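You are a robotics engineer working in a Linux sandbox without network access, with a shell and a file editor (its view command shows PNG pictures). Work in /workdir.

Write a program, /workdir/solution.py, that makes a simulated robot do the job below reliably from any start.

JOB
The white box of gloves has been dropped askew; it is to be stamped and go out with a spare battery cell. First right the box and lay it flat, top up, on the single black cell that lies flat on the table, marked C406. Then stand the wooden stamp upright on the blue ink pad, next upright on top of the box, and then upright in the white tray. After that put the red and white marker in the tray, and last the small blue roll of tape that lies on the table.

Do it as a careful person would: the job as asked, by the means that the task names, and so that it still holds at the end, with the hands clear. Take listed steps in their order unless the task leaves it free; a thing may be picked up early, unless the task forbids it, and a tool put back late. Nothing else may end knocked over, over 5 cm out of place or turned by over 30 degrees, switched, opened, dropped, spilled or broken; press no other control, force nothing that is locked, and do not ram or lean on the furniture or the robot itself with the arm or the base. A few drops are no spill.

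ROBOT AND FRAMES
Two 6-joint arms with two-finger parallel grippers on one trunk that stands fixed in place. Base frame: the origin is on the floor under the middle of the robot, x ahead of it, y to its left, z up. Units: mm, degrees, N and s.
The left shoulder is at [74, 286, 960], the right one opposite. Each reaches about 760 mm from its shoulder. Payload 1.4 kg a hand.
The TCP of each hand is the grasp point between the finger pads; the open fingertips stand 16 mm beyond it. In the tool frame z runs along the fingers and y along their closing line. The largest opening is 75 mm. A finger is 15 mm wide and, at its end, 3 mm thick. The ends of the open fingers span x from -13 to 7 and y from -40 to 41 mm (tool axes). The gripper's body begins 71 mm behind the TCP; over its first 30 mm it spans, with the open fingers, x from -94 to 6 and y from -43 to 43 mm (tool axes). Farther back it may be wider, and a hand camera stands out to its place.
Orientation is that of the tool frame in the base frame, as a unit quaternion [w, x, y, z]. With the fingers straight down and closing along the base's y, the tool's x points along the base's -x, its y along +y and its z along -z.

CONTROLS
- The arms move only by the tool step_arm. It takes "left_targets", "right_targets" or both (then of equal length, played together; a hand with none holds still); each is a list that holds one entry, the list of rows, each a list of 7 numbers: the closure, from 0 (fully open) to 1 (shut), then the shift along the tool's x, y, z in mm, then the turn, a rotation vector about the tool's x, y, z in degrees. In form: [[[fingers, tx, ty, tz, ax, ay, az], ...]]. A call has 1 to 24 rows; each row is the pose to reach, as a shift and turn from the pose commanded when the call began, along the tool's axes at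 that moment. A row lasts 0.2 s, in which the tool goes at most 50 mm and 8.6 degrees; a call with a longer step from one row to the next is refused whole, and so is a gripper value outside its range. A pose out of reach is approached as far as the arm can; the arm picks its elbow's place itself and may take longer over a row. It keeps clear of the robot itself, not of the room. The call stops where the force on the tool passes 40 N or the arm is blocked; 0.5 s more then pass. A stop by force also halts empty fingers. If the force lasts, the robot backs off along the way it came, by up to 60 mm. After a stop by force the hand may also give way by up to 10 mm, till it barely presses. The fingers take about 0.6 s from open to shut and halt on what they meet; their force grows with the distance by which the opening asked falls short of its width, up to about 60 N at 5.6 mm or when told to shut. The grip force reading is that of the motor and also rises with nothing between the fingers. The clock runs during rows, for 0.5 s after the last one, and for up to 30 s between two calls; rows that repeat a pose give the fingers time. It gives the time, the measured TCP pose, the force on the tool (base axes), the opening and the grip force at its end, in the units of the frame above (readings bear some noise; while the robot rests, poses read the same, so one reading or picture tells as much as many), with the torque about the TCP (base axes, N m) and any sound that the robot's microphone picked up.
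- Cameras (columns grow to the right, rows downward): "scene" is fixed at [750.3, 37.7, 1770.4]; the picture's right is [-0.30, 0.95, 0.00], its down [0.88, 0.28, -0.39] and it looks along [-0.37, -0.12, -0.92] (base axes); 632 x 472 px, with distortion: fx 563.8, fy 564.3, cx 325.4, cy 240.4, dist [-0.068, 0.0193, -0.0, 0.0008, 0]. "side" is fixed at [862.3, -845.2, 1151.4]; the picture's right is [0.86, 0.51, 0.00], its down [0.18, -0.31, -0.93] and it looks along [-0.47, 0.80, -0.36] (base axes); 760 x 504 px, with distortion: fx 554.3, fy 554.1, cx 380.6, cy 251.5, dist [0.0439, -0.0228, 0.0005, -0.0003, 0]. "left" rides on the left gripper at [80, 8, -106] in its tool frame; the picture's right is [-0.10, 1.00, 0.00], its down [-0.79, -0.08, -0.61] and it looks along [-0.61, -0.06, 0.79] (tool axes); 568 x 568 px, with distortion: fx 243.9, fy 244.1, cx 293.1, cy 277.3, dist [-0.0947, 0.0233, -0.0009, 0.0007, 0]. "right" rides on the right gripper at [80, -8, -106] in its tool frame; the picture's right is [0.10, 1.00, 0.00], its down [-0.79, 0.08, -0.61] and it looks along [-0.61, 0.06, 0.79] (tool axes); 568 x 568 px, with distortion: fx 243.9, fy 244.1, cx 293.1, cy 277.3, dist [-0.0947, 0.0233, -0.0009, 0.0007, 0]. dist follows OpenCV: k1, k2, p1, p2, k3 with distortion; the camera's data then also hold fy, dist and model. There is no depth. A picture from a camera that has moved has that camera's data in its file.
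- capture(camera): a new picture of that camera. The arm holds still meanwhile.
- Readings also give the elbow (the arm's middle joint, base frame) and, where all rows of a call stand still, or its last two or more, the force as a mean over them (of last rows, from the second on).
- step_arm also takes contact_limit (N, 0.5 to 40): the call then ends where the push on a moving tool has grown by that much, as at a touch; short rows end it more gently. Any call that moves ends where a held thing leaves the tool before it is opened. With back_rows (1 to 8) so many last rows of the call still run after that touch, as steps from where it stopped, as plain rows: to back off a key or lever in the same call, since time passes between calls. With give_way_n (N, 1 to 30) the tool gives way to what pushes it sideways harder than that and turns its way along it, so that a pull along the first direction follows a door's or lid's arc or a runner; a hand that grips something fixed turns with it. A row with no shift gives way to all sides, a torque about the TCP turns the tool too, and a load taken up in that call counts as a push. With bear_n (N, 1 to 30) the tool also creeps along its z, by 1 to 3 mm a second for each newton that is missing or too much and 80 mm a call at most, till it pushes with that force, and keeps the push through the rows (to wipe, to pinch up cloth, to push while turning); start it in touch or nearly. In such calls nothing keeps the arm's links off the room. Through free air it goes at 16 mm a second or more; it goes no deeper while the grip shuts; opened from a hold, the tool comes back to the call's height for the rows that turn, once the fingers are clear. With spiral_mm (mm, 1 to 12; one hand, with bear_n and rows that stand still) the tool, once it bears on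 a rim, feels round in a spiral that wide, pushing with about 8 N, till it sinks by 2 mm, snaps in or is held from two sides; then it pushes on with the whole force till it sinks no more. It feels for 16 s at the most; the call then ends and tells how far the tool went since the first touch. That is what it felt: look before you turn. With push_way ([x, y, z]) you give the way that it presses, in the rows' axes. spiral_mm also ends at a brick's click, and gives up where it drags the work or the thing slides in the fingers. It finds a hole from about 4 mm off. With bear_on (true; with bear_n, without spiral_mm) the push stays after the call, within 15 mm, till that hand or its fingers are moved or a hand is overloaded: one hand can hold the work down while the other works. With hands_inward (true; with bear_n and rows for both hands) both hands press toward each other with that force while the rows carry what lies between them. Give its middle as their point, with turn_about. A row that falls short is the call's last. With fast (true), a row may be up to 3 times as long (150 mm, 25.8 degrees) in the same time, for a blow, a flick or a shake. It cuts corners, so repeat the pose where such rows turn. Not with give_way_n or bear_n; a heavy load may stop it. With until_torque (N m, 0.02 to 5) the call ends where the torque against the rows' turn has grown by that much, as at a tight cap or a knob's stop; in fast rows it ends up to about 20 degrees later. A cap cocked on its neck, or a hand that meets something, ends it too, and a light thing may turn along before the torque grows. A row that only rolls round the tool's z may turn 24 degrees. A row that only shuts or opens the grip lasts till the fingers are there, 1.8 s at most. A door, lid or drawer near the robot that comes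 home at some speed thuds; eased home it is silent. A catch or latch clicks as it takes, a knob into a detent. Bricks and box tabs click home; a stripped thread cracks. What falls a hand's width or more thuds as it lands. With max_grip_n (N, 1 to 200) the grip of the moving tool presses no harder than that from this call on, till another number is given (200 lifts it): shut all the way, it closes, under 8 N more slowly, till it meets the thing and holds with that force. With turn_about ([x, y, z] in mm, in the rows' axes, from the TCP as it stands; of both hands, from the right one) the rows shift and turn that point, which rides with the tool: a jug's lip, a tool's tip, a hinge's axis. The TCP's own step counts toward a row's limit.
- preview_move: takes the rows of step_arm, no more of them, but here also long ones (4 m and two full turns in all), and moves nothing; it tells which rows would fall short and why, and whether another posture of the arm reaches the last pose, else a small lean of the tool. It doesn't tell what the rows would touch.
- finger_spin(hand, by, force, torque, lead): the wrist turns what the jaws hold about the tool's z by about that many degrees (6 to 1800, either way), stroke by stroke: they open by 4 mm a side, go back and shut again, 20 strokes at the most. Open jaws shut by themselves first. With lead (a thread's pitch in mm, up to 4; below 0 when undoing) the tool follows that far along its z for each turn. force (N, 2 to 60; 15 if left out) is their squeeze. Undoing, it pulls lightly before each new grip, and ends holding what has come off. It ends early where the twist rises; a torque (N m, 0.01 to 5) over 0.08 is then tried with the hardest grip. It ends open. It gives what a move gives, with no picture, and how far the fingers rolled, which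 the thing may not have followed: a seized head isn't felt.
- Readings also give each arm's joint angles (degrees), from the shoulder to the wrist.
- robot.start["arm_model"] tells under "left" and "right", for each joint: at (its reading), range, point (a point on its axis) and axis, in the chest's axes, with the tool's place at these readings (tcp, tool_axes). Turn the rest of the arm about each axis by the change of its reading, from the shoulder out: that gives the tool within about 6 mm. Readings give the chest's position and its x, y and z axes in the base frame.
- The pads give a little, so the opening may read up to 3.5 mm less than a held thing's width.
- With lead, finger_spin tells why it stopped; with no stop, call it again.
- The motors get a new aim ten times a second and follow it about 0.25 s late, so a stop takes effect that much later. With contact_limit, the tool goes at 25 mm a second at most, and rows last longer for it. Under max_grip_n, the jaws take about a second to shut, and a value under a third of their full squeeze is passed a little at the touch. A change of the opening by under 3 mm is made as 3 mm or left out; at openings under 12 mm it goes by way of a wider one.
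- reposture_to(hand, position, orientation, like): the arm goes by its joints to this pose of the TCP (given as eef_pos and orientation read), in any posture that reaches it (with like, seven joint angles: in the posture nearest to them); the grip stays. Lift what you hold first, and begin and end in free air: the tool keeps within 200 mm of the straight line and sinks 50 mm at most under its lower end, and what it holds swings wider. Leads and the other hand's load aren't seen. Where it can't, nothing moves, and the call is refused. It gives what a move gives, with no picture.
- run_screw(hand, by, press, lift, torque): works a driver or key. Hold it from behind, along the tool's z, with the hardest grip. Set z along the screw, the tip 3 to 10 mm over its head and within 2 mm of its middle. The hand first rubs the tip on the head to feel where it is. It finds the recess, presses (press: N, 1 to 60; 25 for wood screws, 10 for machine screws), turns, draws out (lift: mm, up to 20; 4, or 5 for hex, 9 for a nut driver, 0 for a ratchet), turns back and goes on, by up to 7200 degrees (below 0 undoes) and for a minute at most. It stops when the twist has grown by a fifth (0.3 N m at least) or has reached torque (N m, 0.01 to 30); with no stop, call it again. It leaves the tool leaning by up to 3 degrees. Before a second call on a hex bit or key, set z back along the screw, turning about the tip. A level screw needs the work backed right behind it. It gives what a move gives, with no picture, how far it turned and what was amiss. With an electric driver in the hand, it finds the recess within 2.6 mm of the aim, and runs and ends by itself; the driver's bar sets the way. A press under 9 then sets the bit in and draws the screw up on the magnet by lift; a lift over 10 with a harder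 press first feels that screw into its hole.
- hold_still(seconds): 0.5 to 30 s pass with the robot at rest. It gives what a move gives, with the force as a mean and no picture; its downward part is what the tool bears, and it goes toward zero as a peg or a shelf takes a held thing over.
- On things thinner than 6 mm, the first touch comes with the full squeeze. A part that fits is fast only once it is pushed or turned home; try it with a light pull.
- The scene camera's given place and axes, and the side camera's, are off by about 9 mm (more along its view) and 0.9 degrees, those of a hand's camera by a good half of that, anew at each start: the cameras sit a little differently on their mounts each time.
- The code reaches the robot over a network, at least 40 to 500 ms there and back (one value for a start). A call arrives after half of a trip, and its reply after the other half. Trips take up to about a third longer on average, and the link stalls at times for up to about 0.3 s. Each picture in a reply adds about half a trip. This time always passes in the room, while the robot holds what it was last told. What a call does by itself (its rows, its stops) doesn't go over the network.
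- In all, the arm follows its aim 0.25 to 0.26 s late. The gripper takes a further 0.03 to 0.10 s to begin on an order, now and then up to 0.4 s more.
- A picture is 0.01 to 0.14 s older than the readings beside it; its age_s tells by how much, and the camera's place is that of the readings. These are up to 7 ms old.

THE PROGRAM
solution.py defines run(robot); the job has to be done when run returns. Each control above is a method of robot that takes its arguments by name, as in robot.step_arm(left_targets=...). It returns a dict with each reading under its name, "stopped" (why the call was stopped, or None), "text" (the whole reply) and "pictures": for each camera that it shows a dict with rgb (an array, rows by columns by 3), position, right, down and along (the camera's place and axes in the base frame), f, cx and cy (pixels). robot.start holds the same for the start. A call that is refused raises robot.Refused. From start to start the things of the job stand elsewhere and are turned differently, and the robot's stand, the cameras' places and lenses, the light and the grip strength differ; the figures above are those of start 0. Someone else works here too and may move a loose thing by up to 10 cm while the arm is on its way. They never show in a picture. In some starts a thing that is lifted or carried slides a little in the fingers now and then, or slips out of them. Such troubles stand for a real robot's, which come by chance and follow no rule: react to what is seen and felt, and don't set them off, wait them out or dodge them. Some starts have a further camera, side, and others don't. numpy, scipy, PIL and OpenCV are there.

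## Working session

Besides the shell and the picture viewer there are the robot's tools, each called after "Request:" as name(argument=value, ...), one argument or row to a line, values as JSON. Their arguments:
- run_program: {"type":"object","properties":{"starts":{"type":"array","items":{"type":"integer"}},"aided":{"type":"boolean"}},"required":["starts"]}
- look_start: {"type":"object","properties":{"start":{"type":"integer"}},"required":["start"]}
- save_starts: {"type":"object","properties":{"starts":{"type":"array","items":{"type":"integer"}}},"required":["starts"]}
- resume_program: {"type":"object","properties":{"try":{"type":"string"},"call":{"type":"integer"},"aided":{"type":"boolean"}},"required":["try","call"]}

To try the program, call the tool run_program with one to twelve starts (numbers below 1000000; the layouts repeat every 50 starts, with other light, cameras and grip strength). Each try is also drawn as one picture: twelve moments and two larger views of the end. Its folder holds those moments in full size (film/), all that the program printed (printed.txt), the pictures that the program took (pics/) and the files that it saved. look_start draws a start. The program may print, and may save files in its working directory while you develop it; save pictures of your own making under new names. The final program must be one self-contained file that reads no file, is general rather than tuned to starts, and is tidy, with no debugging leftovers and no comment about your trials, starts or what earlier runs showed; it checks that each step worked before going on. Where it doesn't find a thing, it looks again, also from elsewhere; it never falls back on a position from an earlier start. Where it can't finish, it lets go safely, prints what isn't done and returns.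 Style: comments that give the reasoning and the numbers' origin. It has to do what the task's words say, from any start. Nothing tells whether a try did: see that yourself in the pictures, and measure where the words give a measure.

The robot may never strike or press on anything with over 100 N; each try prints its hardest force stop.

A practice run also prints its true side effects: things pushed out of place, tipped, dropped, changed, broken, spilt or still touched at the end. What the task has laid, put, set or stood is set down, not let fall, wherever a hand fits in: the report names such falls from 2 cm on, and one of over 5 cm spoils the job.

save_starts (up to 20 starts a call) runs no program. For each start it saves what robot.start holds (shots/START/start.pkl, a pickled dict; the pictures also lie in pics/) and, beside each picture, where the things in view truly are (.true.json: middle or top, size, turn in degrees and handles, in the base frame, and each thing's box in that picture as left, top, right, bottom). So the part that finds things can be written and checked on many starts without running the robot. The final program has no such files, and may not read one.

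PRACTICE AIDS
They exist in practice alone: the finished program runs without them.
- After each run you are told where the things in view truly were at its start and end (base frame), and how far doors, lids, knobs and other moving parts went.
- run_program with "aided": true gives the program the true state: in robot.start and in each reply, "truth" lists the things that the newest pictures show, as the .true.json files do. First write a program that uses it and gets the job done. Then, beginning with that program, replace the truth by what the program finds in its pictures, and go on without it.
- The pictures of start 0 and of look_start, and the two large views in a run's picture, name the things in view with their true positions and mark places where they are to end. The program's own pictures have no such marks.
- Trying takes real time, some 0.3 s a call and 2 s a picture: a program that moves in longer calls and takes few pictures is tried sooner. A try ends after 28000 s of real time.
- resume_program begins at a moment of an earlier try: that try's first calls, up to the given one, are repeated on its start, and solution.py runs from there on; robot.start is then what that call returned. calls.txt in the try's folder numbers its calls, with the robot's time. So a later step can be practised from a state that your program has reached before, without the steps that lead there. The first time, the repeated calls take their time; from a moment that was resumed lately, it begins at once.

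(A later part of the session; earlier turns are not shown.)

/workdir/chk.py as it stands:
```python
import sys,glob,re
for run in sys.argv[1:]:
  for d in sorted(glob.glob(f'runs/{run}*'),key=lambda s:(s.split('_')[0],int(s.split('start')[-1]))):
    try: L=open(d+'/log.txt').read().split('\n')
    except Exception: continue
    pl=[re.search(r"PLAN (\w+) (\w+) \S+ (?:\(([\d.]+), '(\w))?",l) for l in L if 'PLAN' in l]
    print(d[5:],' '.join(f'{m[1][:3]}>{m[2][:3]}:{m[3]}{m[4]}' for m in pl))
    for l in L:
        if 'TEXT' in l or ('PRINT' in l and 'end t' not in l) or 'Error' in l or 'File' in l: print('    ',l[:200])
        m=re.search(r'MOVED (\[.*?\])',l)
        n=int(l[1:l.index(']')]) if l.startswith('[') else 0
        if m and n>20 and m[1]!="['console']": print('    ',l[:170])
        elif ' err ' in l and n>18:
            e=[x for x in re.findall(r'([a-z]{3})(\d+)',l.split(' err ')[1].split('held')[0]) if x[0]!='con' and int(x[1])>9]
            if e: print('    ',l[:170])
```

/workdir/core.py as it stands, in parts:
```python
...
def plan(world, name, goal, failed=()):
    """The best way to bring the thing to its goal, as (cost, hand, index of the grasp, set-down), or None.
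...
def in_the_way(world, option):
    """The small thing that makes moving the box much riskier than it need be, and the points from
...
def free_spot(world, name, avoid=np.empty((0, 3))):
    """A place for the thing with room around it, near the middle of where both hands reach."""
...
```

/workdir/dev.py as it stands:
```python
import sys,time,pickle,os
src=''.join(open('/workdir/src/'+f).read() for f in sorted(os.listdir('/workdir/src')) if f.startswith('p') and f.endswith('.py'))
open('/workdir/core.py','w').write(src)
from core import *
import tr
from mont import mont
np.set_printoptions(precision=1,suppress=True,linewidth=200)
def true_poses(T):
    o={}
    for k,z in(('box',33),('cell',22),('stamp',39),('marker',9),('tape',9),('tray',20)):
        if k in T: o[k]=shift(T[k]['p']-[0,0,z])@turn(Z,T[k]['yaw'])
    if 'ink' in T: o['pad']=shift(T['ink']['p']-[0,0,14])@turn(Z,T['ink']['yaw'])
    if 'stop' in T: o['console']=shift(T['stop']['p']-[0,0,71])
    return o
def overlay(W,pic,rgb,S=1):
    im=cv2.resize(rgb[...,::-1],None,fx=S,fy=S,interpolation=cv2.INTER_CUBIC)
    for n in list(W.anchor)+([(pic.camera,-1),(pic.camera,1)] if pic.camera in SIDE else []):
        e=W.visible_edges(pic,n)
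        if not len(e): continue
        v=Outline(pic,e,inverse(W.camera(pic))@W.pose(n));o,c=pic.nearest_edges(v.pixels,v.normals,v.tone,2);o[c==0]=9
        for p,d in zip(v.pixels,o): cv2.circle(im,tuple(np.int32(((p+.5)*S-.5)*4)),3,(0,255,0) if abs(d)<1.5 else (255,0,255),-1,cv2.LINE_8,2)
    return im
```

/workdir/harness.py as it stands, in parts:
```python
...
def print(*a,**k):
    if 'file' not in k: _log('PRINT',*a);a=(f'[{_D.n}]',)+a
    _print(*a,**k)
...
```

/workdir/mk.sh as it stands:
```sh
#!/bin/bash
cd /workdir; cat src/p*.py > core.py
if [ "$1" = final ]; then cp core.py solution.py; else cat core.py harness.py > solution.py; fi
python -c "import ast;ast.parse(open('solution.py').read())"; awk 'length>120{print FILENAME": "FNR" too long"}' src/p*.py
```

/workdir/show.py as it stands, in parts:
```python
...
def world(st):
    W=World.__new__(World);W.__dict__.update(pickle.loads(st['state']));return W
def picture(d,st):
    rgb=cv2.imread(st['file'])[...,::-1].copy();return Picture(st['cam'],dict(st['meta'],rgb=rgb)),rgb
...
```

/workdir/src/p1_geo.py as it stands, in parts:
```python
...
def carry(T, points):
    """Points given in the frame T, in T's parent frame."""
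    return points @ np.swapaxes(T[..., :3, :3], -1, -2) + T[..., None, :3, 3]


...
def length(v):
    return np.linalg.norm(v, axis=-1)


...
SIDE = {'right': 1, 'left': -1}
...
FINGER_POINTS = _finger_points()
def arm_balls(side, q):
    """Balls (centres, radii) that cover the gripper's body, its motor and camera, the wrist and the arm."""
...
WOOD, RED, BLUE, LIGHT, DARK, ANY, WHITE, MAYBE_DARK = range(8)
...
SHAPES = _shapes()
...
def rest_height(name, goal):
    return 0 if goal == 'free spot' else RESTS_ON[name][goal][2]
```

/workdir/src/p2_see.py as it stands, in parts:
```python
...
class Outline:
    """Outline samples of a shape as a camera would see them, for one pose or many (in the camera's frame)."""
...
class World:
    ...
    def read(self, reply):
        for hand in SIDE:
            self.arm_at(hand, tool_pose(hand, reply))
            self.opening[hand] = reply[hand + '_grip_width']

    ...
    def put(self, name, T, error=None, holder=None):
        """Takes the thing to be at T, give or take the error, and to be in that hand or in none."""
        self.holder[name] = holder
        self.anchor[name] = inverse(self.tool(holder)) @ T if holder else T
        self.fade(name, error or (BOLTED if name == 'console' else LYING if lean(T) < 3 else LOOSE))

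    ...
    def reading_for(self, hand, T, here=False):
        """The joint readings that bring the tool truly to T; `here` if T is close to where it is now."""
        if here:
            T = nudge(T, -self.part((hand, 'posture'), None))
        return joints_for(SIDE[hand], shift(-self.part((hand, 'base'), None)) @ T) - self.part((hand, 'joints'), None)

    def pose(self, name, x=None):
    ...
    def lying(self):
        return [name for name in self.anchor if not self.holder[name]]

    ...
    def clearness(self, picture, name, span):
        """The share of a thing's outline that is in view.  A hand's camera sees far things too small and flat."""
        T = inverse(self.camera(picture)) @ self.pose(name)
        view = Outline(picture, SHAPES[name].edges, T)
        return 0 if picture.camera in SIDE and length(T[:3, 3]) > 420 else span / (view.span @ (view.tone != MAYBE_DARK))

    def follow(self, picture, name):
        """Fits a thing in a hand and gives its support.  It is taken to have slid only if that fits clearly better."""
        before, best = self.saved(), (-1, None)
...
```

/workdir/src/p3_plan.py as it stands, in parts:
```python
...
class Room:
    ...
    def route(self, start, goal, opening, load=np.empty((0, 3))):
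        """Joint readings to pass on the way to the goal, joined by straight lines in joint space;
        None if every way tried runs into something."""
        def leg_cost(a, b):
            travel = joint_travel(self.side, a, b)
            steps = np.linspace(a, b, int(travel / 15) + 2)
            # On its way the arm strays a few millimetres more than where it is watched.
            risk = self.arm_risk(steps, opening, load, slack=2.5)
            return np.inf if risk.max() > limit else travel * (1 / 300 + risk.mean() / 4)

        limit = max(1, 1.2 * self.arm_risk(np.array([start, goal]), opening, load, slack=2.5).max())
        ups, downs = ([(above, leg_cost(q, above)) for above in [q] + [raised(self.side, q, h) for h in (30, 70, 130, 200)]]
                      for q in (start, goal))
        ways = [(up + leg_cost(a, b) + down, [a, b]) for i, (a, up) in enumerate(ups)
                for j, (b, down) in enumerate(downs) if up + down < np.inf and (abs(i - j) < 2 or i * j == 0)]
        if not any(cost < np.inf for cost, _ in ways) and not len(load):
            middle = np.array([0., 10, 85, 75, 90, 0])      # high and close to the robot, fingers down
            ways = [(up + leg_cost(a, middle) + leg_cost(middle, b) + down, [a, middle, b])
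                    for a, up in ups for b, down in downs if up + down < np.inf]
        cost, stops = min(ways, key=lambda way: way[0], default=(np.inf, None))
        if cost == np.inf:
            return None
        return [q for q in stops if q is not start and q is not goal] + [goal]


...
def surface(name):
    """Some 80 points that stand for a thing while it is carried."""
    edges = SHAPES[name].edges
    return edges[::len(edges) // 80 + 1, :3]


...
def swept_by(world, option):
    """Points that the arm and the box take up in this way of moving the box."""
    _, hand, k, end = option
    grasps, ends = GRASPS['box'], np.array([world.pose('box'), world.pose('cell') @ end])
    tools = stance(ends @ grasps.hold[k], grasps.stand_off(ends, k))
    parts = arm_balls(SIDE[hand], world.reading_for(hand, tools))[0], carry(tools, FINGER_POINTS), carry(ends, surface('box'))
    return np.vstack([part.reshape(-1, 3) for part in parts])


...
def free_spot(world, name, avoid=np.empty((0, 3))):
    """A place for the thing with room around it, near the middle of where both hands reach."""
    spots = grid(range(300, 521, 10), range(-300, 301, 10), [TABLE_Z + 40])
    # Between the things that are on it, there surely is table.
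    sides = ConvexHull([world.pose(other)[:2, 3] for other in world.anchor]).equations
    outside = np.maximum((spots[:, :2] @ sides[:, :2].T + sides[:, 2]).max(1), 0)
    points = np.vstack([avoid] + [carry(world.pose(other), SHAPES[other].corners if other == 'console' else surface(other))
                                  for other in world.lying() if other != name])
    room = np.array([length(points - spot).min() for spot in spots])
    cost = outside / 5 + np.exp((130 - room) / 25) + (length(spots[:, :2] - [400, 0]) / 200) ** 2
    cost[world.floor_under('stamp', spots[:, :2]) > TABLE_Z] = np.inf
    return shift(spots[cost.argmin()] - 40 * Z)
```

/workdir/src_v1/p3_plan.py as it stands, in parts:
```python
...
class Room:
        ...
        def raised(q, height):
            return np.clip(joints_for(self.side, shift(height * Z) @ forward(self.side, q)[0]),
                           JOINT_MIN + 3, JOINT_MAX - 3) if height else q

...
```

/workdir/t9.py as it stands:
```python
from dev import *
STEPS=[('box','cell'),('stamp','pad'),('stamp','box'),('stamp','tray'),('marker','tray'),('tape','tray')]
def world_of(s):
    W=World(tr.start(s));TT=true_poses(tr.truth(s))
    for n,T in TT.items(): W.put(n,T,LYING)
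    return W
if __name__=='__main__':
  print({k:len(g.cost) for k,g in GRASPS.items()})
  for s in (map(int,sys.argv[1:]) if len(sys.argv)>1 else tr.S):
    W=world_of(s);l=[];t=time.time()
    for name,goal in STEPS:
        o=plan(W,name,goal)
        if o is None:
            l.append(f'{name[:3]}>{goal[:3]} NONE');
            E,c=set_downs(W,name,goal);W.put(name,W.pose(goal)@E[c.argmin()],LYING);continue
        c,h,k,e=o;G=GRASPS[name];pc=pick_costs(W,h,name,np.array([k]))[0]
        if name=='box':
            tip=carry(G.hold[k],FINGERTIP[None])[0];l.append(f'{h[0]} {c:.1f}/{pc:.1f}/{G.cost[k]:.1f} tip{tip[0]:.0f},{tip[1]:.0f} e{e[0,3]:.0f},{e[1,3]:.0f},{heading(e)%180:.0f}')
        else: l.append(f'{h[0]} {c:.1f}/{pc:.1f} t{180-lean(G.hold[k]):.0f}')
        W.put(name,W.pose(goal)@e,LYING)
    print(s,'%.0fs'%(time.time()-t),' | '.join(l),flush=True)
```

```bash
cd /workdir; python - <<'E'
import re
p='src/p2_see.py';s=open(p).read()
s=s.replace("""        view = Outline(picture, SHAPES[name].edges, T)
        return 0 if picture.camera in SIDE and length(T[:3, 3]) > 420 else span / (view.span @ (view.tone != MAYBE_DARK))
""","""        view = Outline(picture, SHAPES[name].edges, T)
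        if picture.camera in SIDE and length(T[:3, 3]) > 420:
            return 0
        return span / (view.span @ (view.tone != MAYBE_DARK))
""")
open(p,'w').write(s)
p='src/p3_plan.py';s=open(p).read()
s=s.replace("""        ups, downs = ([(above, leg_cost(q, above)) for above in [q] + [raised(self.side, q, h) for h in (30, 70, 130, 200)]]
                      for q in (start, goal))
""","""        ups, downs = ([(above, leg_cost(q, above))
                       for above in [q] + [raised(self.side, q, height) for height in (30, 70, 130, 200)]]
                      for q in (start, goal))
""")
s=s.replace("""    parts = arm_balls(SIDE[hand], world.reading_for(hand, tools))[0], carry(tools, FINGER_POINTS), carry(ends, surface('box'))
""","""    parts = (arm_balls(SIDE[hand], world.reading_for(hand, tools))[0], carry(tools, FINGER_POINTS),
             carry(ends, surface('box')))
""")
s=s.replace("""    points = np.vstack([avoid] + [carry(world.pose(other), SHAPES[other].corners if other == 'console' else surface(other))
                                  for other in world.lying() if other != name])
""","""    points = np.vstack([avoid] + [carry(world.pose(other), np.vstack([SHAPES[other].corners, surface(other)]))
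                                  for other in world.lying() if other != name])
""")
open(p,'w').write(s)
E
./mk.sh; export OMP_NUM_THREADS=1 OPENBLAS_NUM_THREADS=1; (python t9.py $(seq 0 19) > o1.txt 2>&1 &) ; sleep 2; python t9.py $(seq 20 39) > o2.txt 2>&1; sleep 10; cat o1.txt o2.txt
```

```text
{'box': 13992, 'stamp': 528, 'marker': 42, 'tape': 252}
0 6s r 7.3/5.4/2.4 tip90,53 e0,0,60 | r 0.5/0.1 t15 | r 0.7/0.4 t40 | r 0.9/0.5 t40 | l 4.2/2.2 t45 | r 2.7/1.7 t38
1 4s r 4.0/2.5/1.3 tip86,17 e0,0,50 | r 0.6/0.1 t15 | r 0.8/0.4 t40 | r 0.9/0.5 t40 | l 5.0/2.1 t50 | l 1.5/0.7 t0
2 7s r 7.6/3.0/1.7 tip93,-35 e-12,0,130 | r 0.5/0.1 t15 | r 1.0/0.6 t50 | r 1.4/0.9 t60 | l 4.5/2.2 t45 | l 2.2/1.5 t30
3 4s r 3.1/2.0/1.2 tip86,-17 e12,0,0 | r 0.6/0.1 t0 | r 1.0/0.6 t50 | r 1.1/0.7 t50 | l 6.1/2.5 t35 | l 2.6/1.6 t38
4 4s r 5.4/2.9/0.6 tip90,-1 e0,-6,80 | r 0.4/0.0 t0 | r 0.7/0.4 t40 | r 1.1/0.5 t40 | l 3.8/2.1 t40 | l 2.4/1.5 t30
5 6s l 23.8/12.5/1.7 tip87,-44 e18,6,20 | r 0.5/0.0 t0 | r 0.5/0.1 t20 | r 0.7/0.3 t30 | l 4.8/2.1 t45 | r 2.4/1.6 t30
6 4s r 3.4/1.7/0.5 tip90,-17 e0,0,70 | r 0.5/0.0 t0 | r 1.1/0.6 t50 | r 1.2/0.9 t60 | l 4.3/2.2 t45 | l 2.5/1.6 t38
7 8s r 3.2/2.0/0.5 tip90,-17 e12,-6,0 | r 0.5/0.1 t0 | r 1.3/0.9 t60 | r 1.3/1.0 t60 | l 4.4/2.3 t45 | l 2.9/1.8 t46
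8 4s r 8.2/7.0/2.3 tip86,41 e-6,0,160 | r 0.4/0.1 t0 | r 0.7/0.4 t40 | r 1.0/0.5 t40 | r 3.4/1.1 t5 | r 2.1/1.4 t30
9 5s r 4.0/2.4/1.1 tip86,-17 e0,6,60 | r 0.6/0.0 t0 | r 0.9/0.6 t50 | r 1.1/0.7 t50 | l 4.9/2.8 t45 | l 2.3/1.5 t30
10 5s r 4.7/2.9/1.1 tip86,-1 e-12,0,10 | l 0.6/0.1 t15 | r 0.9/0.6 t50 | r 1.4/0.7 t50 | l 5.0/1.4 t15 | l 1.9/0.7 t0
11 6s r 3.4/2.0/0.7 tip81,-41 e0,0,90 | r 0.5/0.1 t15 | r 1.1/0.6 t50 | r 1.2/0.8 t50 | l 4.7/2.7 t45 | l 2.7/1.6 t38
12 5s r 3.0/1.4/0.6 tip81,-53 e-6,0,30 | r 0.5/0.1 t15 | r 1.2/0.9 t60 | r 1.4/0.9 t60 | l 4.3/2.3 t45 | l 2.5/1.6 t38
13 4s r 3.2/1.8/1.0 tip81,-53 e-6,0,40 | r 0.5/0.0 t0 | r 1.2/0.9 t60 | r 1.3/0.9 t60 | l 4.2/2.1 t45 | l 1.7/0.7 t0
14 9s r 9.5/4.5/2.3 tip-99,-44 e-12,-12,10 | r 0.4/0.0 t0 | r 0.9/0.6 t50 | r 1.1/0.7 t50 | l 4.2/2.3 t45 | l 3.0/1.6 t38
15 4s r 4.4/3.0/1.2 tip81,-47 e0,0,150 | r 0.4/0.1 t0 | r 0.8/0.4 t40 | r 1.0/0.6 t40 | l 4.6/2.2 t45 | l 2.4/1.5 t30
16 5s r 3.9/2.1/0.5 tip86,-1 e6,0,110 | r 0.5/0.1 t15 | r 0.9/0.6 t50 | r 1.1/0.7 t50 | l 6.6/2.0 t20 | l 2.3/1.5 t30
17 6s r 6.4/4.2/1.9 tip90,41 e0,6,50 | r 0.4/0.1 t0 | r 0.8/0.4 t40 | r 0.9/0.5 t40 | l 4.3/2.2 t45 | l 3.0/1.6 t38
18 5s r 4.3/2.6/1.1 tip86,1 e0,0,90 | r 0.5/0.0 t0 | r 0.8/0.4 t40 | r 0.9/0.5 t40 | l 5.3/2.7 t45 | l 1.4/0.7 t0
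19 5s r 4.7/3.2/1.5 tip90,-1 e0,0,70 | r 0.6/0.1 t0 | r 1.2/0.9 t60 | r 1.6/0.9 t60 | l 4.1/2.1 t45 | l 3.2/1.7 t46
{'box': 13992, 'stamp': 528, 'marker': 42, 'tape': 252}
20 5s r 6.3/3.7/1.0 tip86,17 e0,12,130 | r 0.6/0.1 t0 | r 1.3/0.9 t60 | r 1.4/1.0 t60 | l 4.3/2.2 t45 | l 2.6/1.6 t38
21 5s r 3.7/2.1/1.3 tip86,-33 e12,-6,0 | r 0.6/0.1 t20 | r 1.0/0.7 t50 | r 1.0/0.7 t50 | l 4.4/2.2 t45 | l 2.2/1.5 t30
22 4s r 6.2/3.9/1.8 tip86,-41 e-6,0,40 | r 0.5/0.0 t0 | r 0.6/0.2 t30 | r 0.8/0.4 t30 | r 3.1/0.8 t10 | l 2.5/1.5 t30
23 5s r 4.0/2.8/1.5 tip86,-41 e-12,0,0 | r 0.4/0.0 t0 | r 0.9/0.6 t50 | r 1.1/0.7 t50 | l 4.2/2.2 t45 | l 2.2/1.5 t30
24 5s box>cel NONE | r 0.4/0.0 t0 | r 0.5/0.2 t30 | r 0.7/0.3 t30 | l 5.1/2.3 t40 | l 2.3/0.7 t0
25 3s r 4.4/2.6/1.3 tip81,-41 e0,0,80 | r 0.5/0.1 t0 | r 0.7/0.4 t40 | r 0.9/0.5 t40 | l 4.8/2.8 t45 | l 1.4/0.7 t0
26 5s r 5.8/3.3/1.7 tip90,33 e18,6,10 | l 0.4/0.1 t0 | r 0.7/0.3 t30 | r 1.1/0.7 t50 | l 5.3/2.3 t40 | l 2.3/1.5 t30
27 5s r 3.0/1.5/0.5 tip90,-17 e0,0,80 | r 0.5/0.1 t0 | r 1.5/0.9 t60 | r 2.0/1.2 t60 | l 6.9/2.2 t50 | l 8.8/1.8 t46
28 6s r 4.9/2.8/1.6 tip86,1 e0,0,60 | r 0.5/0.0 t0 | r 0.6/0.2 t30 | r 1.0/0.6 t50 | l 5.5/2.4 t40 | l 1.7/1.0 t10
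29 5s r 5.5/3.2/1.4 tip81,-47 e12,6,10 | r 0.6/0.1 t0 | r 0.8/0.4 t40 | r 0.9/0.5 t40 | l 5.1/2.3 t40 | l 2.7/1.6 t38
30 6s r 5.6/4.0/2.0 tip90,47 e6,0,160 | r 0.6/0.1 t15 | r 1.0/0.6 t50 | r 1.4/0.9 t60 | l 4.2/2.1 t45 | l 2.5/1.6 t38
31 4s r 4.2/2.1/1.0 tip81,-53 e6,-12,170 | r 0.4/0.0 t0 | r 0.7/0.4 t40 | r 0.9/0.5 t40 | l 4.1/2.1 t45 | l 2.3/1.5 t30
32 4s r 4.8/2.8/1.4 tip81,-53 e-6,-6,30 | r 0.6/0.1 t15 | r 0.8/0.4 t40 | r 1.0/0.5 t40 | l 4.2/2.2 t45 | r 2.7/1.7 t46
33 3s r 4.3/3.0/1.4 tip86,33 e0,0,40 | r 0.4/0.1 t0 | r 0.8/0.4 t40 | r 0.9/0.5 t40 | l 4.7/2.3 t45 | l 1.4/0.7 t0
34 9s l 9.4/6.3/2.6 tip-90,-47 e-6,-6,20 | r 0.4/0.0 t0 | r 0.7/0.2 t30 | r 1.0/0.5 t40 | l 4.7/2.3 t45 | l 2.8/1.8 t46
35 10s r 8.3/4.8/2.3 tip99,-44 e6,-6,120 | l 0.5/0.1 t15 | r 1.2/0.9 t60 | r 1.7/0.9 t60 | l 3.9/2.1 t40 | l 2.4/1.7 t46
36 5s r 4.2/2.7/1.5 tip86,1 e0,0,60 | r 0.5/0.1 t0 | r 0.9/0.4 t40 | r 1.1/0.7 t50 | l 4.2/2.1 t45 | l 1.8/0.7 t0
37 5s r 3.7/2.2/1.1 tip81,-53 e0,6,160 | r 0.4/0.0 t0 | r 0.9/0.6 t50 | r 1.1/0.7 t50 | l 4.6/2.4 t45 | l 1.5/0.7 t0
38 5s r 3.0/1.9/0.8 tip81,-47 e0,0,160 | r 0.6/0.1 t15 | r 1.3/1.0 t60 | r 1.4/1.0 t60 | l 4.5/2.1 t45 | r 3.6/2.0 t46
39 4s r 4.3/2.0/0.5 tip86,-1 e12,-6,130 | r 0.5/0.1 t0 | r 1.1/0.7 t50 | r 1.2/0.8 t50 | l 4.1/2.2 t45 | l 2.2/1.5 t30
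```

```bash
cd /workdir; cat > t13.py <<'E'
from t9 import *
for s in map(int,sys.argv[1:]):
    W=world_of(s);t=time.time();l=[]
    for it in range(4):
        o=plan(W,'box','cell');b=in_the_way(W,o)
        l.append(f'box {o and (round(o[0],1),o[1])}')
        if not b: break
        W.free_spot=free_spot(W,*b);o2=plan(W,b[0],'free spot')
        l.append(f'move {b[0]} {W.pose(b[0])[:2,3]} -> {W.free_spot[:2,3]} {o2 and (round(o2[0],1),o2[1])}')
        if not o2: break
        W.put(b[0],W.free_spot@o2[3])
    print(s,'%.0fs'%(time.time()-t),' | '.join(l),flush=True)
E
export OMP_NUM_THREADS=1 OPENBLAS_NUM_THREADS=1; (python t13.py 5 14 24 34 0 17 > o1.txt 2>&1 &) ; sleep 2; python t13.py 2 8 35 20 22 26 > o2.txt 2>&1; sleep 15; cat o1.txt o2.txt
```

```text
5 7s box (np.float64(23.8), 'left') | move stamp [ 337. -110.] -> [520. 190.] (np.float64(0.3), 'left') | box (np.float64(12.3), 'left')
14 11s box (np.float64(9.5), 'right') | move stamp [ 454. -181.] -> [380. 130.] (np.float64(0.5), 'right') | box (np.float64(3.8), 'right')
24 6s box None | move stamp [ 323. -137.] -> [460. 230.] (np.float64(0.5), 'left') | box (np.float64(7.7), 'left')
34 18s box (np.float64(9.4), 'left') | move stamp [333. -95.] -> [520. 210.] (np.float64(0.3), 'left') | box (np.float64(4.7), 'left')
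0 4s box (np.float64(7.3), 'right')
17 3s box (np.float64(6.4), 'right')
2 8s box (np.float64(7.6), 'right') | move stamp [489. -75.] -> [390. 240.] (np.float64(0.6), 'left') | box (np.float64(3.3), 'right')
8 5s box (np.float64(8.2), 'right') | move stamp [ 375. -271.] -> [320.  30.] (np.float64(0.2), 'right') | box (np.float64(4.4), 'right')
35 11s box (np.float64(8.3), 'right') | move stamp [468.  30.] -> [440. 290.] (np.float64(0.3), 'left') | box (np.float64(3.2), 'right')
20 7s box (np.float64(6.3), 'right') | move stamp [ 423. -165.] -> [410. -10.] (np.float64(0.3), 'right') | box (np.float64(3.1), 'right')
22 2s box (np.float64(6.2), 'right')
26 3s box (np.float64(5.8), 'right')
```

Request:
run_program(
  starts=[14,17,24,5],
  aided=true,
)

```text
start 14: the program ran to its end; ended at 569 s after 260 calls; force stops 0; side effects: none; picture: runs/017_start14/film.png
truly, at the start (base frame, mm): sealed box of gloves middle [549.0, -13.0, 793.0], turned -83.0 degrees; battery cell middle [675.0, -253.0, 742.0], turned -41.0 degrees; rubber stamp middle [454.0, -181.0, 759.0], turned -21.0 degrees; ink top [361.0, -329.0, 734.0], turned -62.0 degrees; marker pen middle [322.0, -27.0, 729.0], turned -98.0 degrees; white counting tray middle [570.0, 6.0, 740.0], turned -90.0 degrees; insulating tape middle [390.0, 264.0, 729.0], turned -99.0 degrees; ink pad middle [393.0, -312.0, 728.0], turned -62.0 degrees; red stop button middle [601.0, 368.0, 791.0], slid to 0.0 (shut 0.0, open 8.0)
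truly, at the end (base frame, mm): sealed box of gloves middle [677.0, -253.0, 798.0], turned -111.0 degrees; battery cell middle [675.0, -253.0, 742.0], turned -41.0 degrees; rubber stamp middle [550.0, -51.0, 763.0], turned -30.0 degrees; ink top [361.0, -329.0, 734.0], turned -62.0 degrees; white counting tray top [570.0, 6.0, 723.0], turned -90.0 degrees; marker pen middle [566.0, 3.0, 733.0], turned -44.0 degrees; white counting tray middle [570.0, 6.0, 740.0], turned -90.0 degrees; insulating tape middle [595.0, 46.0, 733.0], turned -146.0 degrees; ink pad middle [393.0, -312.0, 728.0], turned -62.0 degrees
truly, parts that move: red stop button slides from 0 (shut) to 8 (open) mm: 0 at the start, 0 to 0 on the way, 0 at the end; blue reset button slides from 0 (shut) to 4 (open) mm: -0 at the start, -0 to -0 on the way, -0 at the end; side clamp switch turns from 0 (shut) to 90 (open) degrees: 0 at the start, 0 to 0 on the way, 0 at the end; console power switch turns from 0 (shut) to 90 (open) degrees: 90 at the start, 90 to 90 on the way, 90 at the end; front clamp switch turns from 0 (shut) to 90 (open) degrees: 0 at the start, 0 to 0 on the way, 0 at the end; rear clamp switch turns from 0 (shut) to 90 (open) degrees: 0 at the start, 0 to 0 on the way, 0 at the end; tall yellow clamp slides from 0 (shut) to 20 (open) mm: 0 at the start, 0 to 0 on the way, 0 at the end; short yellow clamp slides from 0 (shut) to 20 (open) mm: 0 at the start, 0 to 0 on the way, 0 at the end
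[260] end t 568 cpu 153

start 17: the program ran to its end; ended at 457 s after 220 calls; force stops 0; side effects: none; picture: runs/017_start17/film.png
truly, at the start (base frame, mm): sealed box of gloves middle [549.0, -26.0, 793.0], turned -83.0 degrees; battery cell middle [611.0, -322.0, 742.0], turned -151.0 degrees; rubber stamp middle [417.0, -135.0, 759.0], turned 20.0 degrees; ink top [348.0, -299.0, 734.0], turned -170.0 degrees; marker pen middle [373.0, 57.0, 729.0], turned -117.0 degrees; white counting tray middle [570.0, -7.0, 740.0], turned -90.0 degrees; insulating tape middle [474.0, 249.0, 729.0], turned -50.0 degrees; ink pad middle [354.0, -335.0, 728.0], turned -170.0 degrees
truly, at the end (base frame, mm): sealed box of gloves middle [617.0, -332.0, 798.0], turned -111.0 degrees; battery cell middle [611.0, -322.0, 742.0], turned -151.0 degrees; rubber stamp middle [548.0, -62.0, 763.0], turned 150.0 degrees; ink top [348.0, -299.0, 734.0], turned -170.0 degrees; white counting tray top [570.0, -6.0, 723.0], turned -90.0 degrees; marker pen middle [567.0, -10.0, 733.0], turned -44.0 degrees; white counting tray middle [570.0, -6.0, 740.0], turned -90.0 degrees; insulating tape middle [597.0, 40.0, 733.0], turned -91.0 degrees; ink pad middle [354.0, -335.0, 728.0], turned -170.0 degrees; side clamp switch middle [601.0, 532.0, 777.0], turned to 0.0 degrees (shut 0.0, open 90.0); front clamp switch middle [601.0, 477.0, 777.0], turned to 0.0 degrees (shut 0.0, open 90.0)
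truly, parts that move: side clamp switch turns from 0 (shut) to 90 (open) degrees: 0 at the start, 0 to 0 on the way, 0 at the end; blue reset button slides from 0 (shut) to 4 (open) mm: -0 at the start, -0 to -0 on the way, -0 at the end; console power switch turns from 0 (shut) to 90 (open) degrees: 90 at the start, 90 to 90 on the way, 90 at the end; red stop button slides from 0 (shut) to 8 (open) mm: 0 at the start, 0 to 0 on the way, 0 at the end; rear clamp switch turns from 0 (shut) to 90 (open) degrees: 0 at the start, 0 to 0 on the way, 0 at the end; front clamp switch turns from 0 (shut) to 90 (open) degrees: 0 at the start, 0 to 0 on the way, 0 at the end; tall yellow clamp slides from 0 (shut) to 20 (open) mm: 0 at the start, 0 to 0 on the way, 0 at the end; short yellow clamp slides from 0 (shut) to 20 (open) mm: 0 at the start, 0 to 0 on the way, 0 at the end
[220] end t 457 cpu 149

start 24: the program ran to its end; ended at 496 s after 265 calls; force stops 0; side effects: none; picture: runs/017_start24/film.png
truly, at the start (base frame, mm): sealed box of gloves middle [499.0, -9.0, 793.0], turned -83.0 degrees; battery cell middle [542.0, -273.0, 742.0], turned -75.0 degrees; rubber stamp middle [323.0, -137.0, 759.0], turned -134.0 degrees; ink top [350.0, -354.0, 734.0], turned -25.0 degrees; marker pen middle [353.0, 21.0, 729.0], turned -71.0 degrees; white counting tray middle [520.0, 11.0, 740.0], turned -90.0 degrees; insulating tape middle [312.0, 213.0, 729.0], turned -41.0 degrees; ink pad middle [365.0, -321.0, 728.0], turned -25.0 degrees; red stop button middle [551.0, 368.0, 791.0], slid to 0.0 (shut 0.0, open 8.0); rear clamp switch middle [551.0, 423.0, 777.0], turned to 0.0 degrees (shut 0.0, open 90.0)
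truly, at the end (base frame, mm): sealed box of gloves middle [546.0, -284.0, 798.0], turned -55.0 degrees; battery cell middle [543.0, -274.0, 742.0], turned -76.0 degrees; rubber stamp middle [495.0, -48.0, 763.0], turned 150.0 degrees; ink top [350.0, -354.0, 734.0], turned -25.0 degrees; white counting tray top [520.0, 11.0, 723.0], turned -90.0 degrees; marker pen middle [515.0, 6.0, 733.0], turned -45.0 degrees; white counting tray middle [520.0, 11.0, 740.0], turned -90.0 degrees; insulating tape middle [545.0, 51.0, 733.0], turned -64.0 degrees; ink pad middle [365.0, -321.0, 728.0], turned -25.0 degrees; side clamp switch middle [551.0, 532.0, 777.0], turned to 0.0 degrees (shut 0.0, open 90.0); front clamp switch middle [551.0, 477.0, 777.0], turned to 0.0 degrees (shut 0.0, open 90.0); rear clamp switch middle [551.0, 423.0, 777.0], turned to 0.0 degrees (shut 0.0, open 90.0); red stop button middle [551.0, 368.0, 791.0], slid to 0.0 (shut 0.0, open 8.0)
truly, parts that move: red stop button slides from 0 (shut) to 8 (open) mm: 0 at the start, 0 to 0 on the way, 0 at the end; rear clamp switch turns from 0 (shut) to 90 (open) degrees: 0 at the start, 0 to 0 on the way, 0 at the end; blue reset button slides from 0 (shut) to 4 (open) mm: -0 at the start, -0 to -0 on the way, -0 at the end; side clamp switch turns from 0 (shut) to 90 (open) degrees: 0 at the start, 0 to 0 on the way, 0 at the end; front clamp switch turns from 0 (shut) to 90 (open) degrees: 0 at the start, 0 to 0 on the way, 0 at the end; console power switch turns from 0 (shut) to 90 (open) degrees: 90 at the start, 90 to 90 on the way, 90 at the end; tall yellow clamp slides from 0 (shut) to 20 (open) mm: 0 at the start, 0 to 0 on the way, 0 at the end; short yellow clamp slides from 0 (shut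) to 20 (open) mm: 0 at the start, 0 to 0 on the way, 0 at the end
[265] end t 496 cpu 117

start 5: the program ran to its end; ended at 890 s after 407 calls; force stops 0; side effects: none; picture: runs/017_start5/film.png
truly, at the start (base frame, mm): sealed box of gloves middle [499.0, -23.0, 793.0], turned -83.0 degrees; battery cell middle [570.0, -237.0, 742.0], turned -168.0 degrees; rubber stamp middle [337.0, -110.0, 759.0], turned 1.0 degrees; ink top [306.0, -314.0, 734.0], turned -116.0 degrees; marker pen middle [354.0, -38.0, 729.0], turned 19.0 degrees; white counting tray middle [520.0, -3.0, 740.0], turned -90.0 degrees; insulating tape middle [414.0, 165.0, 729.0], turned 37.0 degrees; ink pad middle [339.0, -330.0, 728.0], turned -116.0 degrees; red stop button middle [551.0, 318.0, 791.0], slid to 0.0 (shut 0.0, open 8.0)
truly, at the end (base frame, mm): sealed box of gloves middle [602.0, -236.0, 798.0], turned -137.0 degrees; battery cell middle [570.0, -237.0, 742.0], turned -168.0 degrees; rubber stamp middle [495.0, -58.0, 763.0], turned -30.0 degrees; ink top [306.0, -314.0, 734.0], turned -116.0 degrees; white counting tray top [520.0, -3.0, 723.0], turned -90.0 degrees; marker pen middle [518.0, 0.0, 733.0], turned 134.0 degrees; white counting tray middle [520.0, -3.0, 740.0], turned -90.0 degrees; insulating tape middle [548.0, 38.0, 733.0], turned 6.0 degrees; ink pad middle [339.0, -330.0, 728.0], turned -116.0 degrees; console power switch middle [551.0, 591.0, 777.0], turned to 90.0 degrees (shut 0.0, open 90.0); blue reset button middle [551.0, 536.0, 771.0], slid to -0.0 (shut 0.0, open 4.0); side clamp switch middle [551.0, 482.0, 777.0], turned to 0.0 degrees (shut 0.0, open 90.0); front clamp switch middle [551.0, 427.0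, 777.0], turned to 0.0 degrees (shut 0.0, open 90.0); rear clamp switch middle [551.0, 373.0, 777.0], turned to 0.0 degrees (shut 0.0, open 90.0)
truly, parts that move: red stop button slides from 0 (shut) to 8 (open) mm: 0 at the start, 0 to 0 on the way, 0 at the end; console power switch turns from 0 (shut) to 90 (open) degrees: 90 at the start, 90 to 90 on the way, 90 at the end; blue reset button slides from 0 (shut) to 4 (open) mm: -0 at the start, -0 to -0 on the way, -0 at the end; side clamp switch turns from 0 (shut) to 90 (open) degrees: 0 at the start, 0 to 0 on the way, 0 at the end; front clamp switch turns from 0 (shut) to 90 (open) degrees: 0 at the start, 0 to 0 on the way, 0 at the end; rear clamp switch turns from 0 (shut) to 90 (open) degrees: 0 at the start, 0 to 0 on the way, 0 at the end; tall yellow clamp slides from 0 (shut) to 20 (open) mm: 0 at the start, 0 to 0 on the way, 0 at the end; short yellow clamp slides from 0 (shut) to 20 (open) mm: 0 at the start, 0 to 0 on the way, 0 at the end
[77] Trying again: the left arm fell short (stopped in row 4 (left hand): the arm was blocked; the commanded pose is now the measured one).
[80] Trying again: the left arm fell short (stopped in row 9 (left hand): the arm was blocked; the commanded pose is now the measured one).
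[83] Trying again: the left arm fell short (stopped in row 9 (left hand): the arm was blocked; the commanded pose is now the measured one).
[86] Trying again: the left arm fell short (stopped in row 8 (left hand): the arm was blocked; the commanded pose is now the measured one).
[103] Trying again: the box is not where it was.
[132] Trying again: the fingers do not get around the stamp.
[161] Trying again: the fingers do not get around the stamp.
[189] Trying again: the fingers do not get around the stamp.
[234] Trying again: the fingers do not get around the stamp.
[407] end t 890 cpu 215
```

```bash
cd /workdir; python chk.py 017; sed -n 1,400p runs/017_start5/log.txt | awk -F'[][]' '$2>=60 && $2<=135' | cut -c1-220
```

```text
017_start5 box>cel:18.0l sta>fre:0.3l box>cel:7.2l sta>pad:1.4l sta>pad:2.2l sta>pad:2.9l sta>pad:3.5l sta>pad:3.8r sta>box:0.6r sta>tra:0.9r mar>tra:4.2r tap>tra:2.4r
     [77] TEXT stopped in row 4 (left hand): the arm was blocked; the commanded pose is now the measured one ['stopped in row 4 (left hand): the arm was blocked; the commanded pose is now the measured one'
     [77] PRINT Trying again: the left arm fell short (stopped in row 4 (left hand): the arm was blocked; the commanded pose is now the measured one).
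     [80] TEXT stopped in row 9 (left hand): the arm was blocked; the commanded pose is now the measured one ['stopped in row 9 (left hand): the arm was blocked; the commanded pose is now the measured one'
     [80] PRINT Trying again: the left arm fell short (stopped in row 9 (left hand): the arm was blocked; the commanded pose is now the measured one).
     [83] TEXT stopped in row 9 (left hand): the arm was blocked; the commanded pose is now the measured one ['stopped in row 9 (left hand): the arm was blocked; the commanded pose is now the measured one'
     [83] PRINT Trying again: the left arm fell short (stopped in row 9 (left hand): the arm was blocked; the commanded pose is now the measured one).
     [86] TEXT stopped in row 8 (left hand): the arm was blocked; the commanded pose is now the measured one ['stopped in row 8 (left hand): the arm was blocked; the commanded pose is now the measured one'
     [86] PRINT Trying again: the left arm fell short (stopped in row 8 (left hand): the arm was blocked; the commanded pose is now the measured one).
     [103] look left 3.8s box32 cel83  d 3.4 0.3 err box20
     [103] PRINT Trying again: the box is not where it was.
     [109] look scene 2.9s box100 pad99 sta100 mar100 tap100 cel90 tra89 MOVED ['box'] d 0.0 0.0 err 
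     [132] PRINT Trying again: the fingers do not get around the stamp.
     [161] PRINT Trying again: the fingers do not get around the stamp.
     [181] look left 4.9s box74 pad17 sta8 mar42 tap23 tra46  d 1.3 0.3 err sta18
     [185] look left 4.9s box74 pad22 sta7 mar42 tap24 tra47  d 0.8 0.2 err sta19
     [189] look left 4.8s box74 pad19 sta11 mar45 tap24 tra46  d 1.1 0.1 err sta18
     [189] PRINT Trying again: the fingers do not get around the stamp.
     [234] PRINT Trying again: the fingers do not get around the stamp.
017_start14 box>cel:8.8r sta>fre:0.5r box>cel:3.5r sta>pad:0.7r sta>box:1.0r sta>tra:1.2r mar>tra:4.5l tap>tra:3.3l
     [129] look right 2.8s box94 pad85 sta74 mar68 tap53 cel97 tra40 MOVED ['stamp'] d 1.7 0.1 err tap4 cel4
017_start17 box>cel:7.2r sta>pad:0.4r sta>box:0.7r sta>tra:0.9r mar>tra:4.3l tap>tra:3.1l
017_start24 box>cel:NoneNone sta>fre:0.2r box>cel:9.3l sta>pad:0.5r sta>box:0.5r sta>tra:0.7r mar>tra:4.6l tap>tra:2.4l
     [62] look left 0.5s box100 sta98 mar84 tra96  d 0.7 0.3 err tap13 cel4
     [66] look left 0.5s box99 sta99 mar82 tra92  d 1.0 0.1 err tap12 cel5
     [70] look left 0.6s box100 mar75 tra82  d 1.2 0.2 err tap12 cel5
     [75] look left 1.0s mar73 tra72 box98  d 6.9 1.5 err box6 tap12 cel5 held box (array([498., -11., 801.]), -80.0, 9) est tilt 8 w 66.2
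     [80] look scene 0.9s pad100 sta100 mar100 tap100 cel69 tra84 box96 MOVED ['tape'] d 0.0 0.0 err box4 held box (array([ 532., -272.,  806.]), -54.0, 7) est tilt 10 w 65.6
[60] look left 0.7s box94 pad100 cel97 tra35  d 2.8 0.2 err 
[61]  bring 1 miss [ 0.5  1.4 -0.2] 0.3 z 794
[62] look left 0.7s box94 pad100 cel99 tra32  d 2.0 0.2 err 
[64]  bring 2 miss [-0.4 -0.5  1.4] 0.2 z 794
[65] look left 0.7s box95 pad100 cel88 tra27  d 2.3 0.3 err 
[66]  bring 1 miss [ 0.6 -0.4  0.7] 0.3 z 794
[68] look left 0.6s box83 pad92 cel100  d 1.7 0.3 err 
[71]  bring 2 miss [-0.8 -0.1 -2.9] 0.7 z 848
[72] look left 2.9s cel87 tra45 box93  d 3.0 1.5 err box5 pad4 held box (array([507., -24., 836.]), -87.0, 5) est tilt 4 w 65.5
[75] look scene 0.6s pad98 sta99 mar99 tap100 cel91 tra88 box96  d 0.0 0.0 err box4 held box (array([ 567., -233.,  813.]), -128.0, 4) est tilt 3 w 65.5
[76] look left 1.5s pad41 cel83 box94  d 1.3 1.5 err box7 held box (array([ 567., -233.,  813.]), -129.0, 4) est tilt 4 w 65.5
[77] TEXT stopped in row 4 (left hand): the arm was blocked; the commanded pose is now the measured one ['stopped in row 4 (left hand): the arm was blocked; the commanded pose is now the measured one']
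[77] PRINT Trying again: the left arm fell short (stopped in row 4 (left hand): the arm was blocked; the commanded pose is now the measured one).
[78] look scene 0.7s pad99 sta99 mar100 tap100 cel95 tra87 box87  d 0.0 0.0 err  held box (array([ 566., -229.,  805.]), -128.0, 7) est tilt 7 w 65.5
[79] look left 1.5s pad40 cel85 box94  d 1.9 1.3 err box6 held box (array([ 566., -229.,  805.]), -128.0, 7) est tilt 7 w 65.5
[80] TEXT stopped in row 9 (left hand): the arm was blocked; the commanded pose is now the measured one ['stopped in row 9 (left hand): the arm was blocked; the commanded pose is now the measured one']
[80] PRINT Trying again: the left arm fell short (stopped in row 9 (left hand): the arm was blocked; the commanded pose is now the measured one).
[81] look scene 0.8s pad99 sta100 mar98 tap100 cel91 tra86 box90  d 0.0 0.0 err box6 held box (array([ 566., -227.,  807.]), -127.0, 7) est tilt 6 w 65.5
[82] look left 0.6s pad91 cel100 box94  d 0.7 0.8 err box7 held box (array([ 566., -227.,  807.]), -127.0, 7) est tilt 7 w 65.5
[83] TEXT stopped in row 9 (left hand): the arm was blocked; the commanded pose is now the measured one ['stopped in row 9 (left hand): the arm was blocked; the commanded pose is now the measured one']
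[83] PRINT Trying again: the left arm fell short (stopped in row 9 (left hand): the arm was blocked; the commanded pose is now the measured one).
[84] look scene 0.7s pad99 sta100 mar98 tap100 cel89 tra88 box96  d 0.0 0.0 err box5 held box (array([ 563., -230.,  820.]), -128.0, 3) est tilt 3 w 65.5
[85] look left 0.6s pad92 cel100 box92  d 1.1 0.6 err box7 held box (array([ 563., -230.,  820.]), -128.0, 3) est tilt 3 w 65.5
[86] TEXT stopped in row 8 (left hand): the arm was blocked; the commanded pose is now the measured one ['stopped in row 8 (left hand): the arm was blocked; the commanded pose is now the measured one']
[86] PRINT Trying again: the left arm fell short (stopped in row 8 (left hand): the arm was blocked; the commanded pose is now the measured one).
[87] look scene 0.7s pad99 sta100 mar97 tap100 cel81 tra87 box95  d 0.0 0.0 err box4 held box (array([ 564., -230.,  833.]), -128.0, 3) est tilt 2 w 65.5
[88] look left 0.7s pad91 cel94 box87  d 1.3 0.2 err box6 held box (array([ 564., -230.,  832.]), -128.0, 3) est tilt 3 w 65.5
[91]  bring 3 miss [-0.2 -1.5  4.2] 0.6 z 844
[92] look left 0.7s pad82 cel97 box89  d 2.4 0.7 err box6 held box (array([ 569., -238.,  841.]), -128.0, 1) est tilt 1 w 65.5
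[94]  bring 2 miss [-0.1 -2.1  0. ] 0.2 z 821
[95] look left 0.8s pad33 cel100 box96  d 5.1 1.1 err box4 held box (array([ 573., -235.,  812.]), -128.0, 1) est tilt 1 w 65.5
[97]  bring 2 miss [-1.1  0.7 -3.8] 0.4 z 809
[100] look left 0.7s cel89 box97  d 6.4 1.1 err box4 held box (array([ 584., -250.,  806.]), -129.0, 7) est tilt 6 w 65.5
[103] look left 3.8s box32 cel83  d 3.4 0.3 err box20
[103] PRINT Trying again: the box is not where it was.
[109] look scene 2.9s box100 pad99 sta100 mar100 tap100 cel90 tra89 MOVED ['box'] d 0.0 0.0 err 
[109] PLAN stamp pad 0.3s (1.4, 'left', 324, array([-9.8, -5.6, 44.5]), array([0., 0.]), 180)
[112] look left 1.1s box94 pad69 sta94 mar78 tap100 cel86 tra56  d 2.2 0.2 err 
[115]  bring 3 miss [38.2  8.5 25.1] 15.2 z 822
[116] look left 1.4s box87 pad59 sta79 mar65 tap94 cel100 tra47  d 1.6 0.2 err 
[119]  bring 3 miss [44.5 11.7 22.2] 15.3 z 797
[120] look left 2.9s box82 pad53 sta82 mar59 tap73 tra33  d 4.0 0.5 err 
[122]  bring 2 miss [47.2  8.9 24.7] 15.9 z 778
[124] look left 3.4s box92 sta51 mar63 tap57 tra37  d 2.1 0.3 err 
[126]  bring 2 miss [49.1 11.6 23.4] 16.3 z 778
[128] look left 3.2s box93 pad91 sta55 mar91 tap65 tra37 cel90  d 2.4 0.5 err 
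[130]  bring 2 miss [49.4 10.3 22.9] 15.9 z 778
[132] look left 3.1s box94 pad92 sta55 mar91 tap63 tra37 cel94  d 2.2 0.3 err 
[132] PRINT Trying again: the fingers do not get around the stamp.
```

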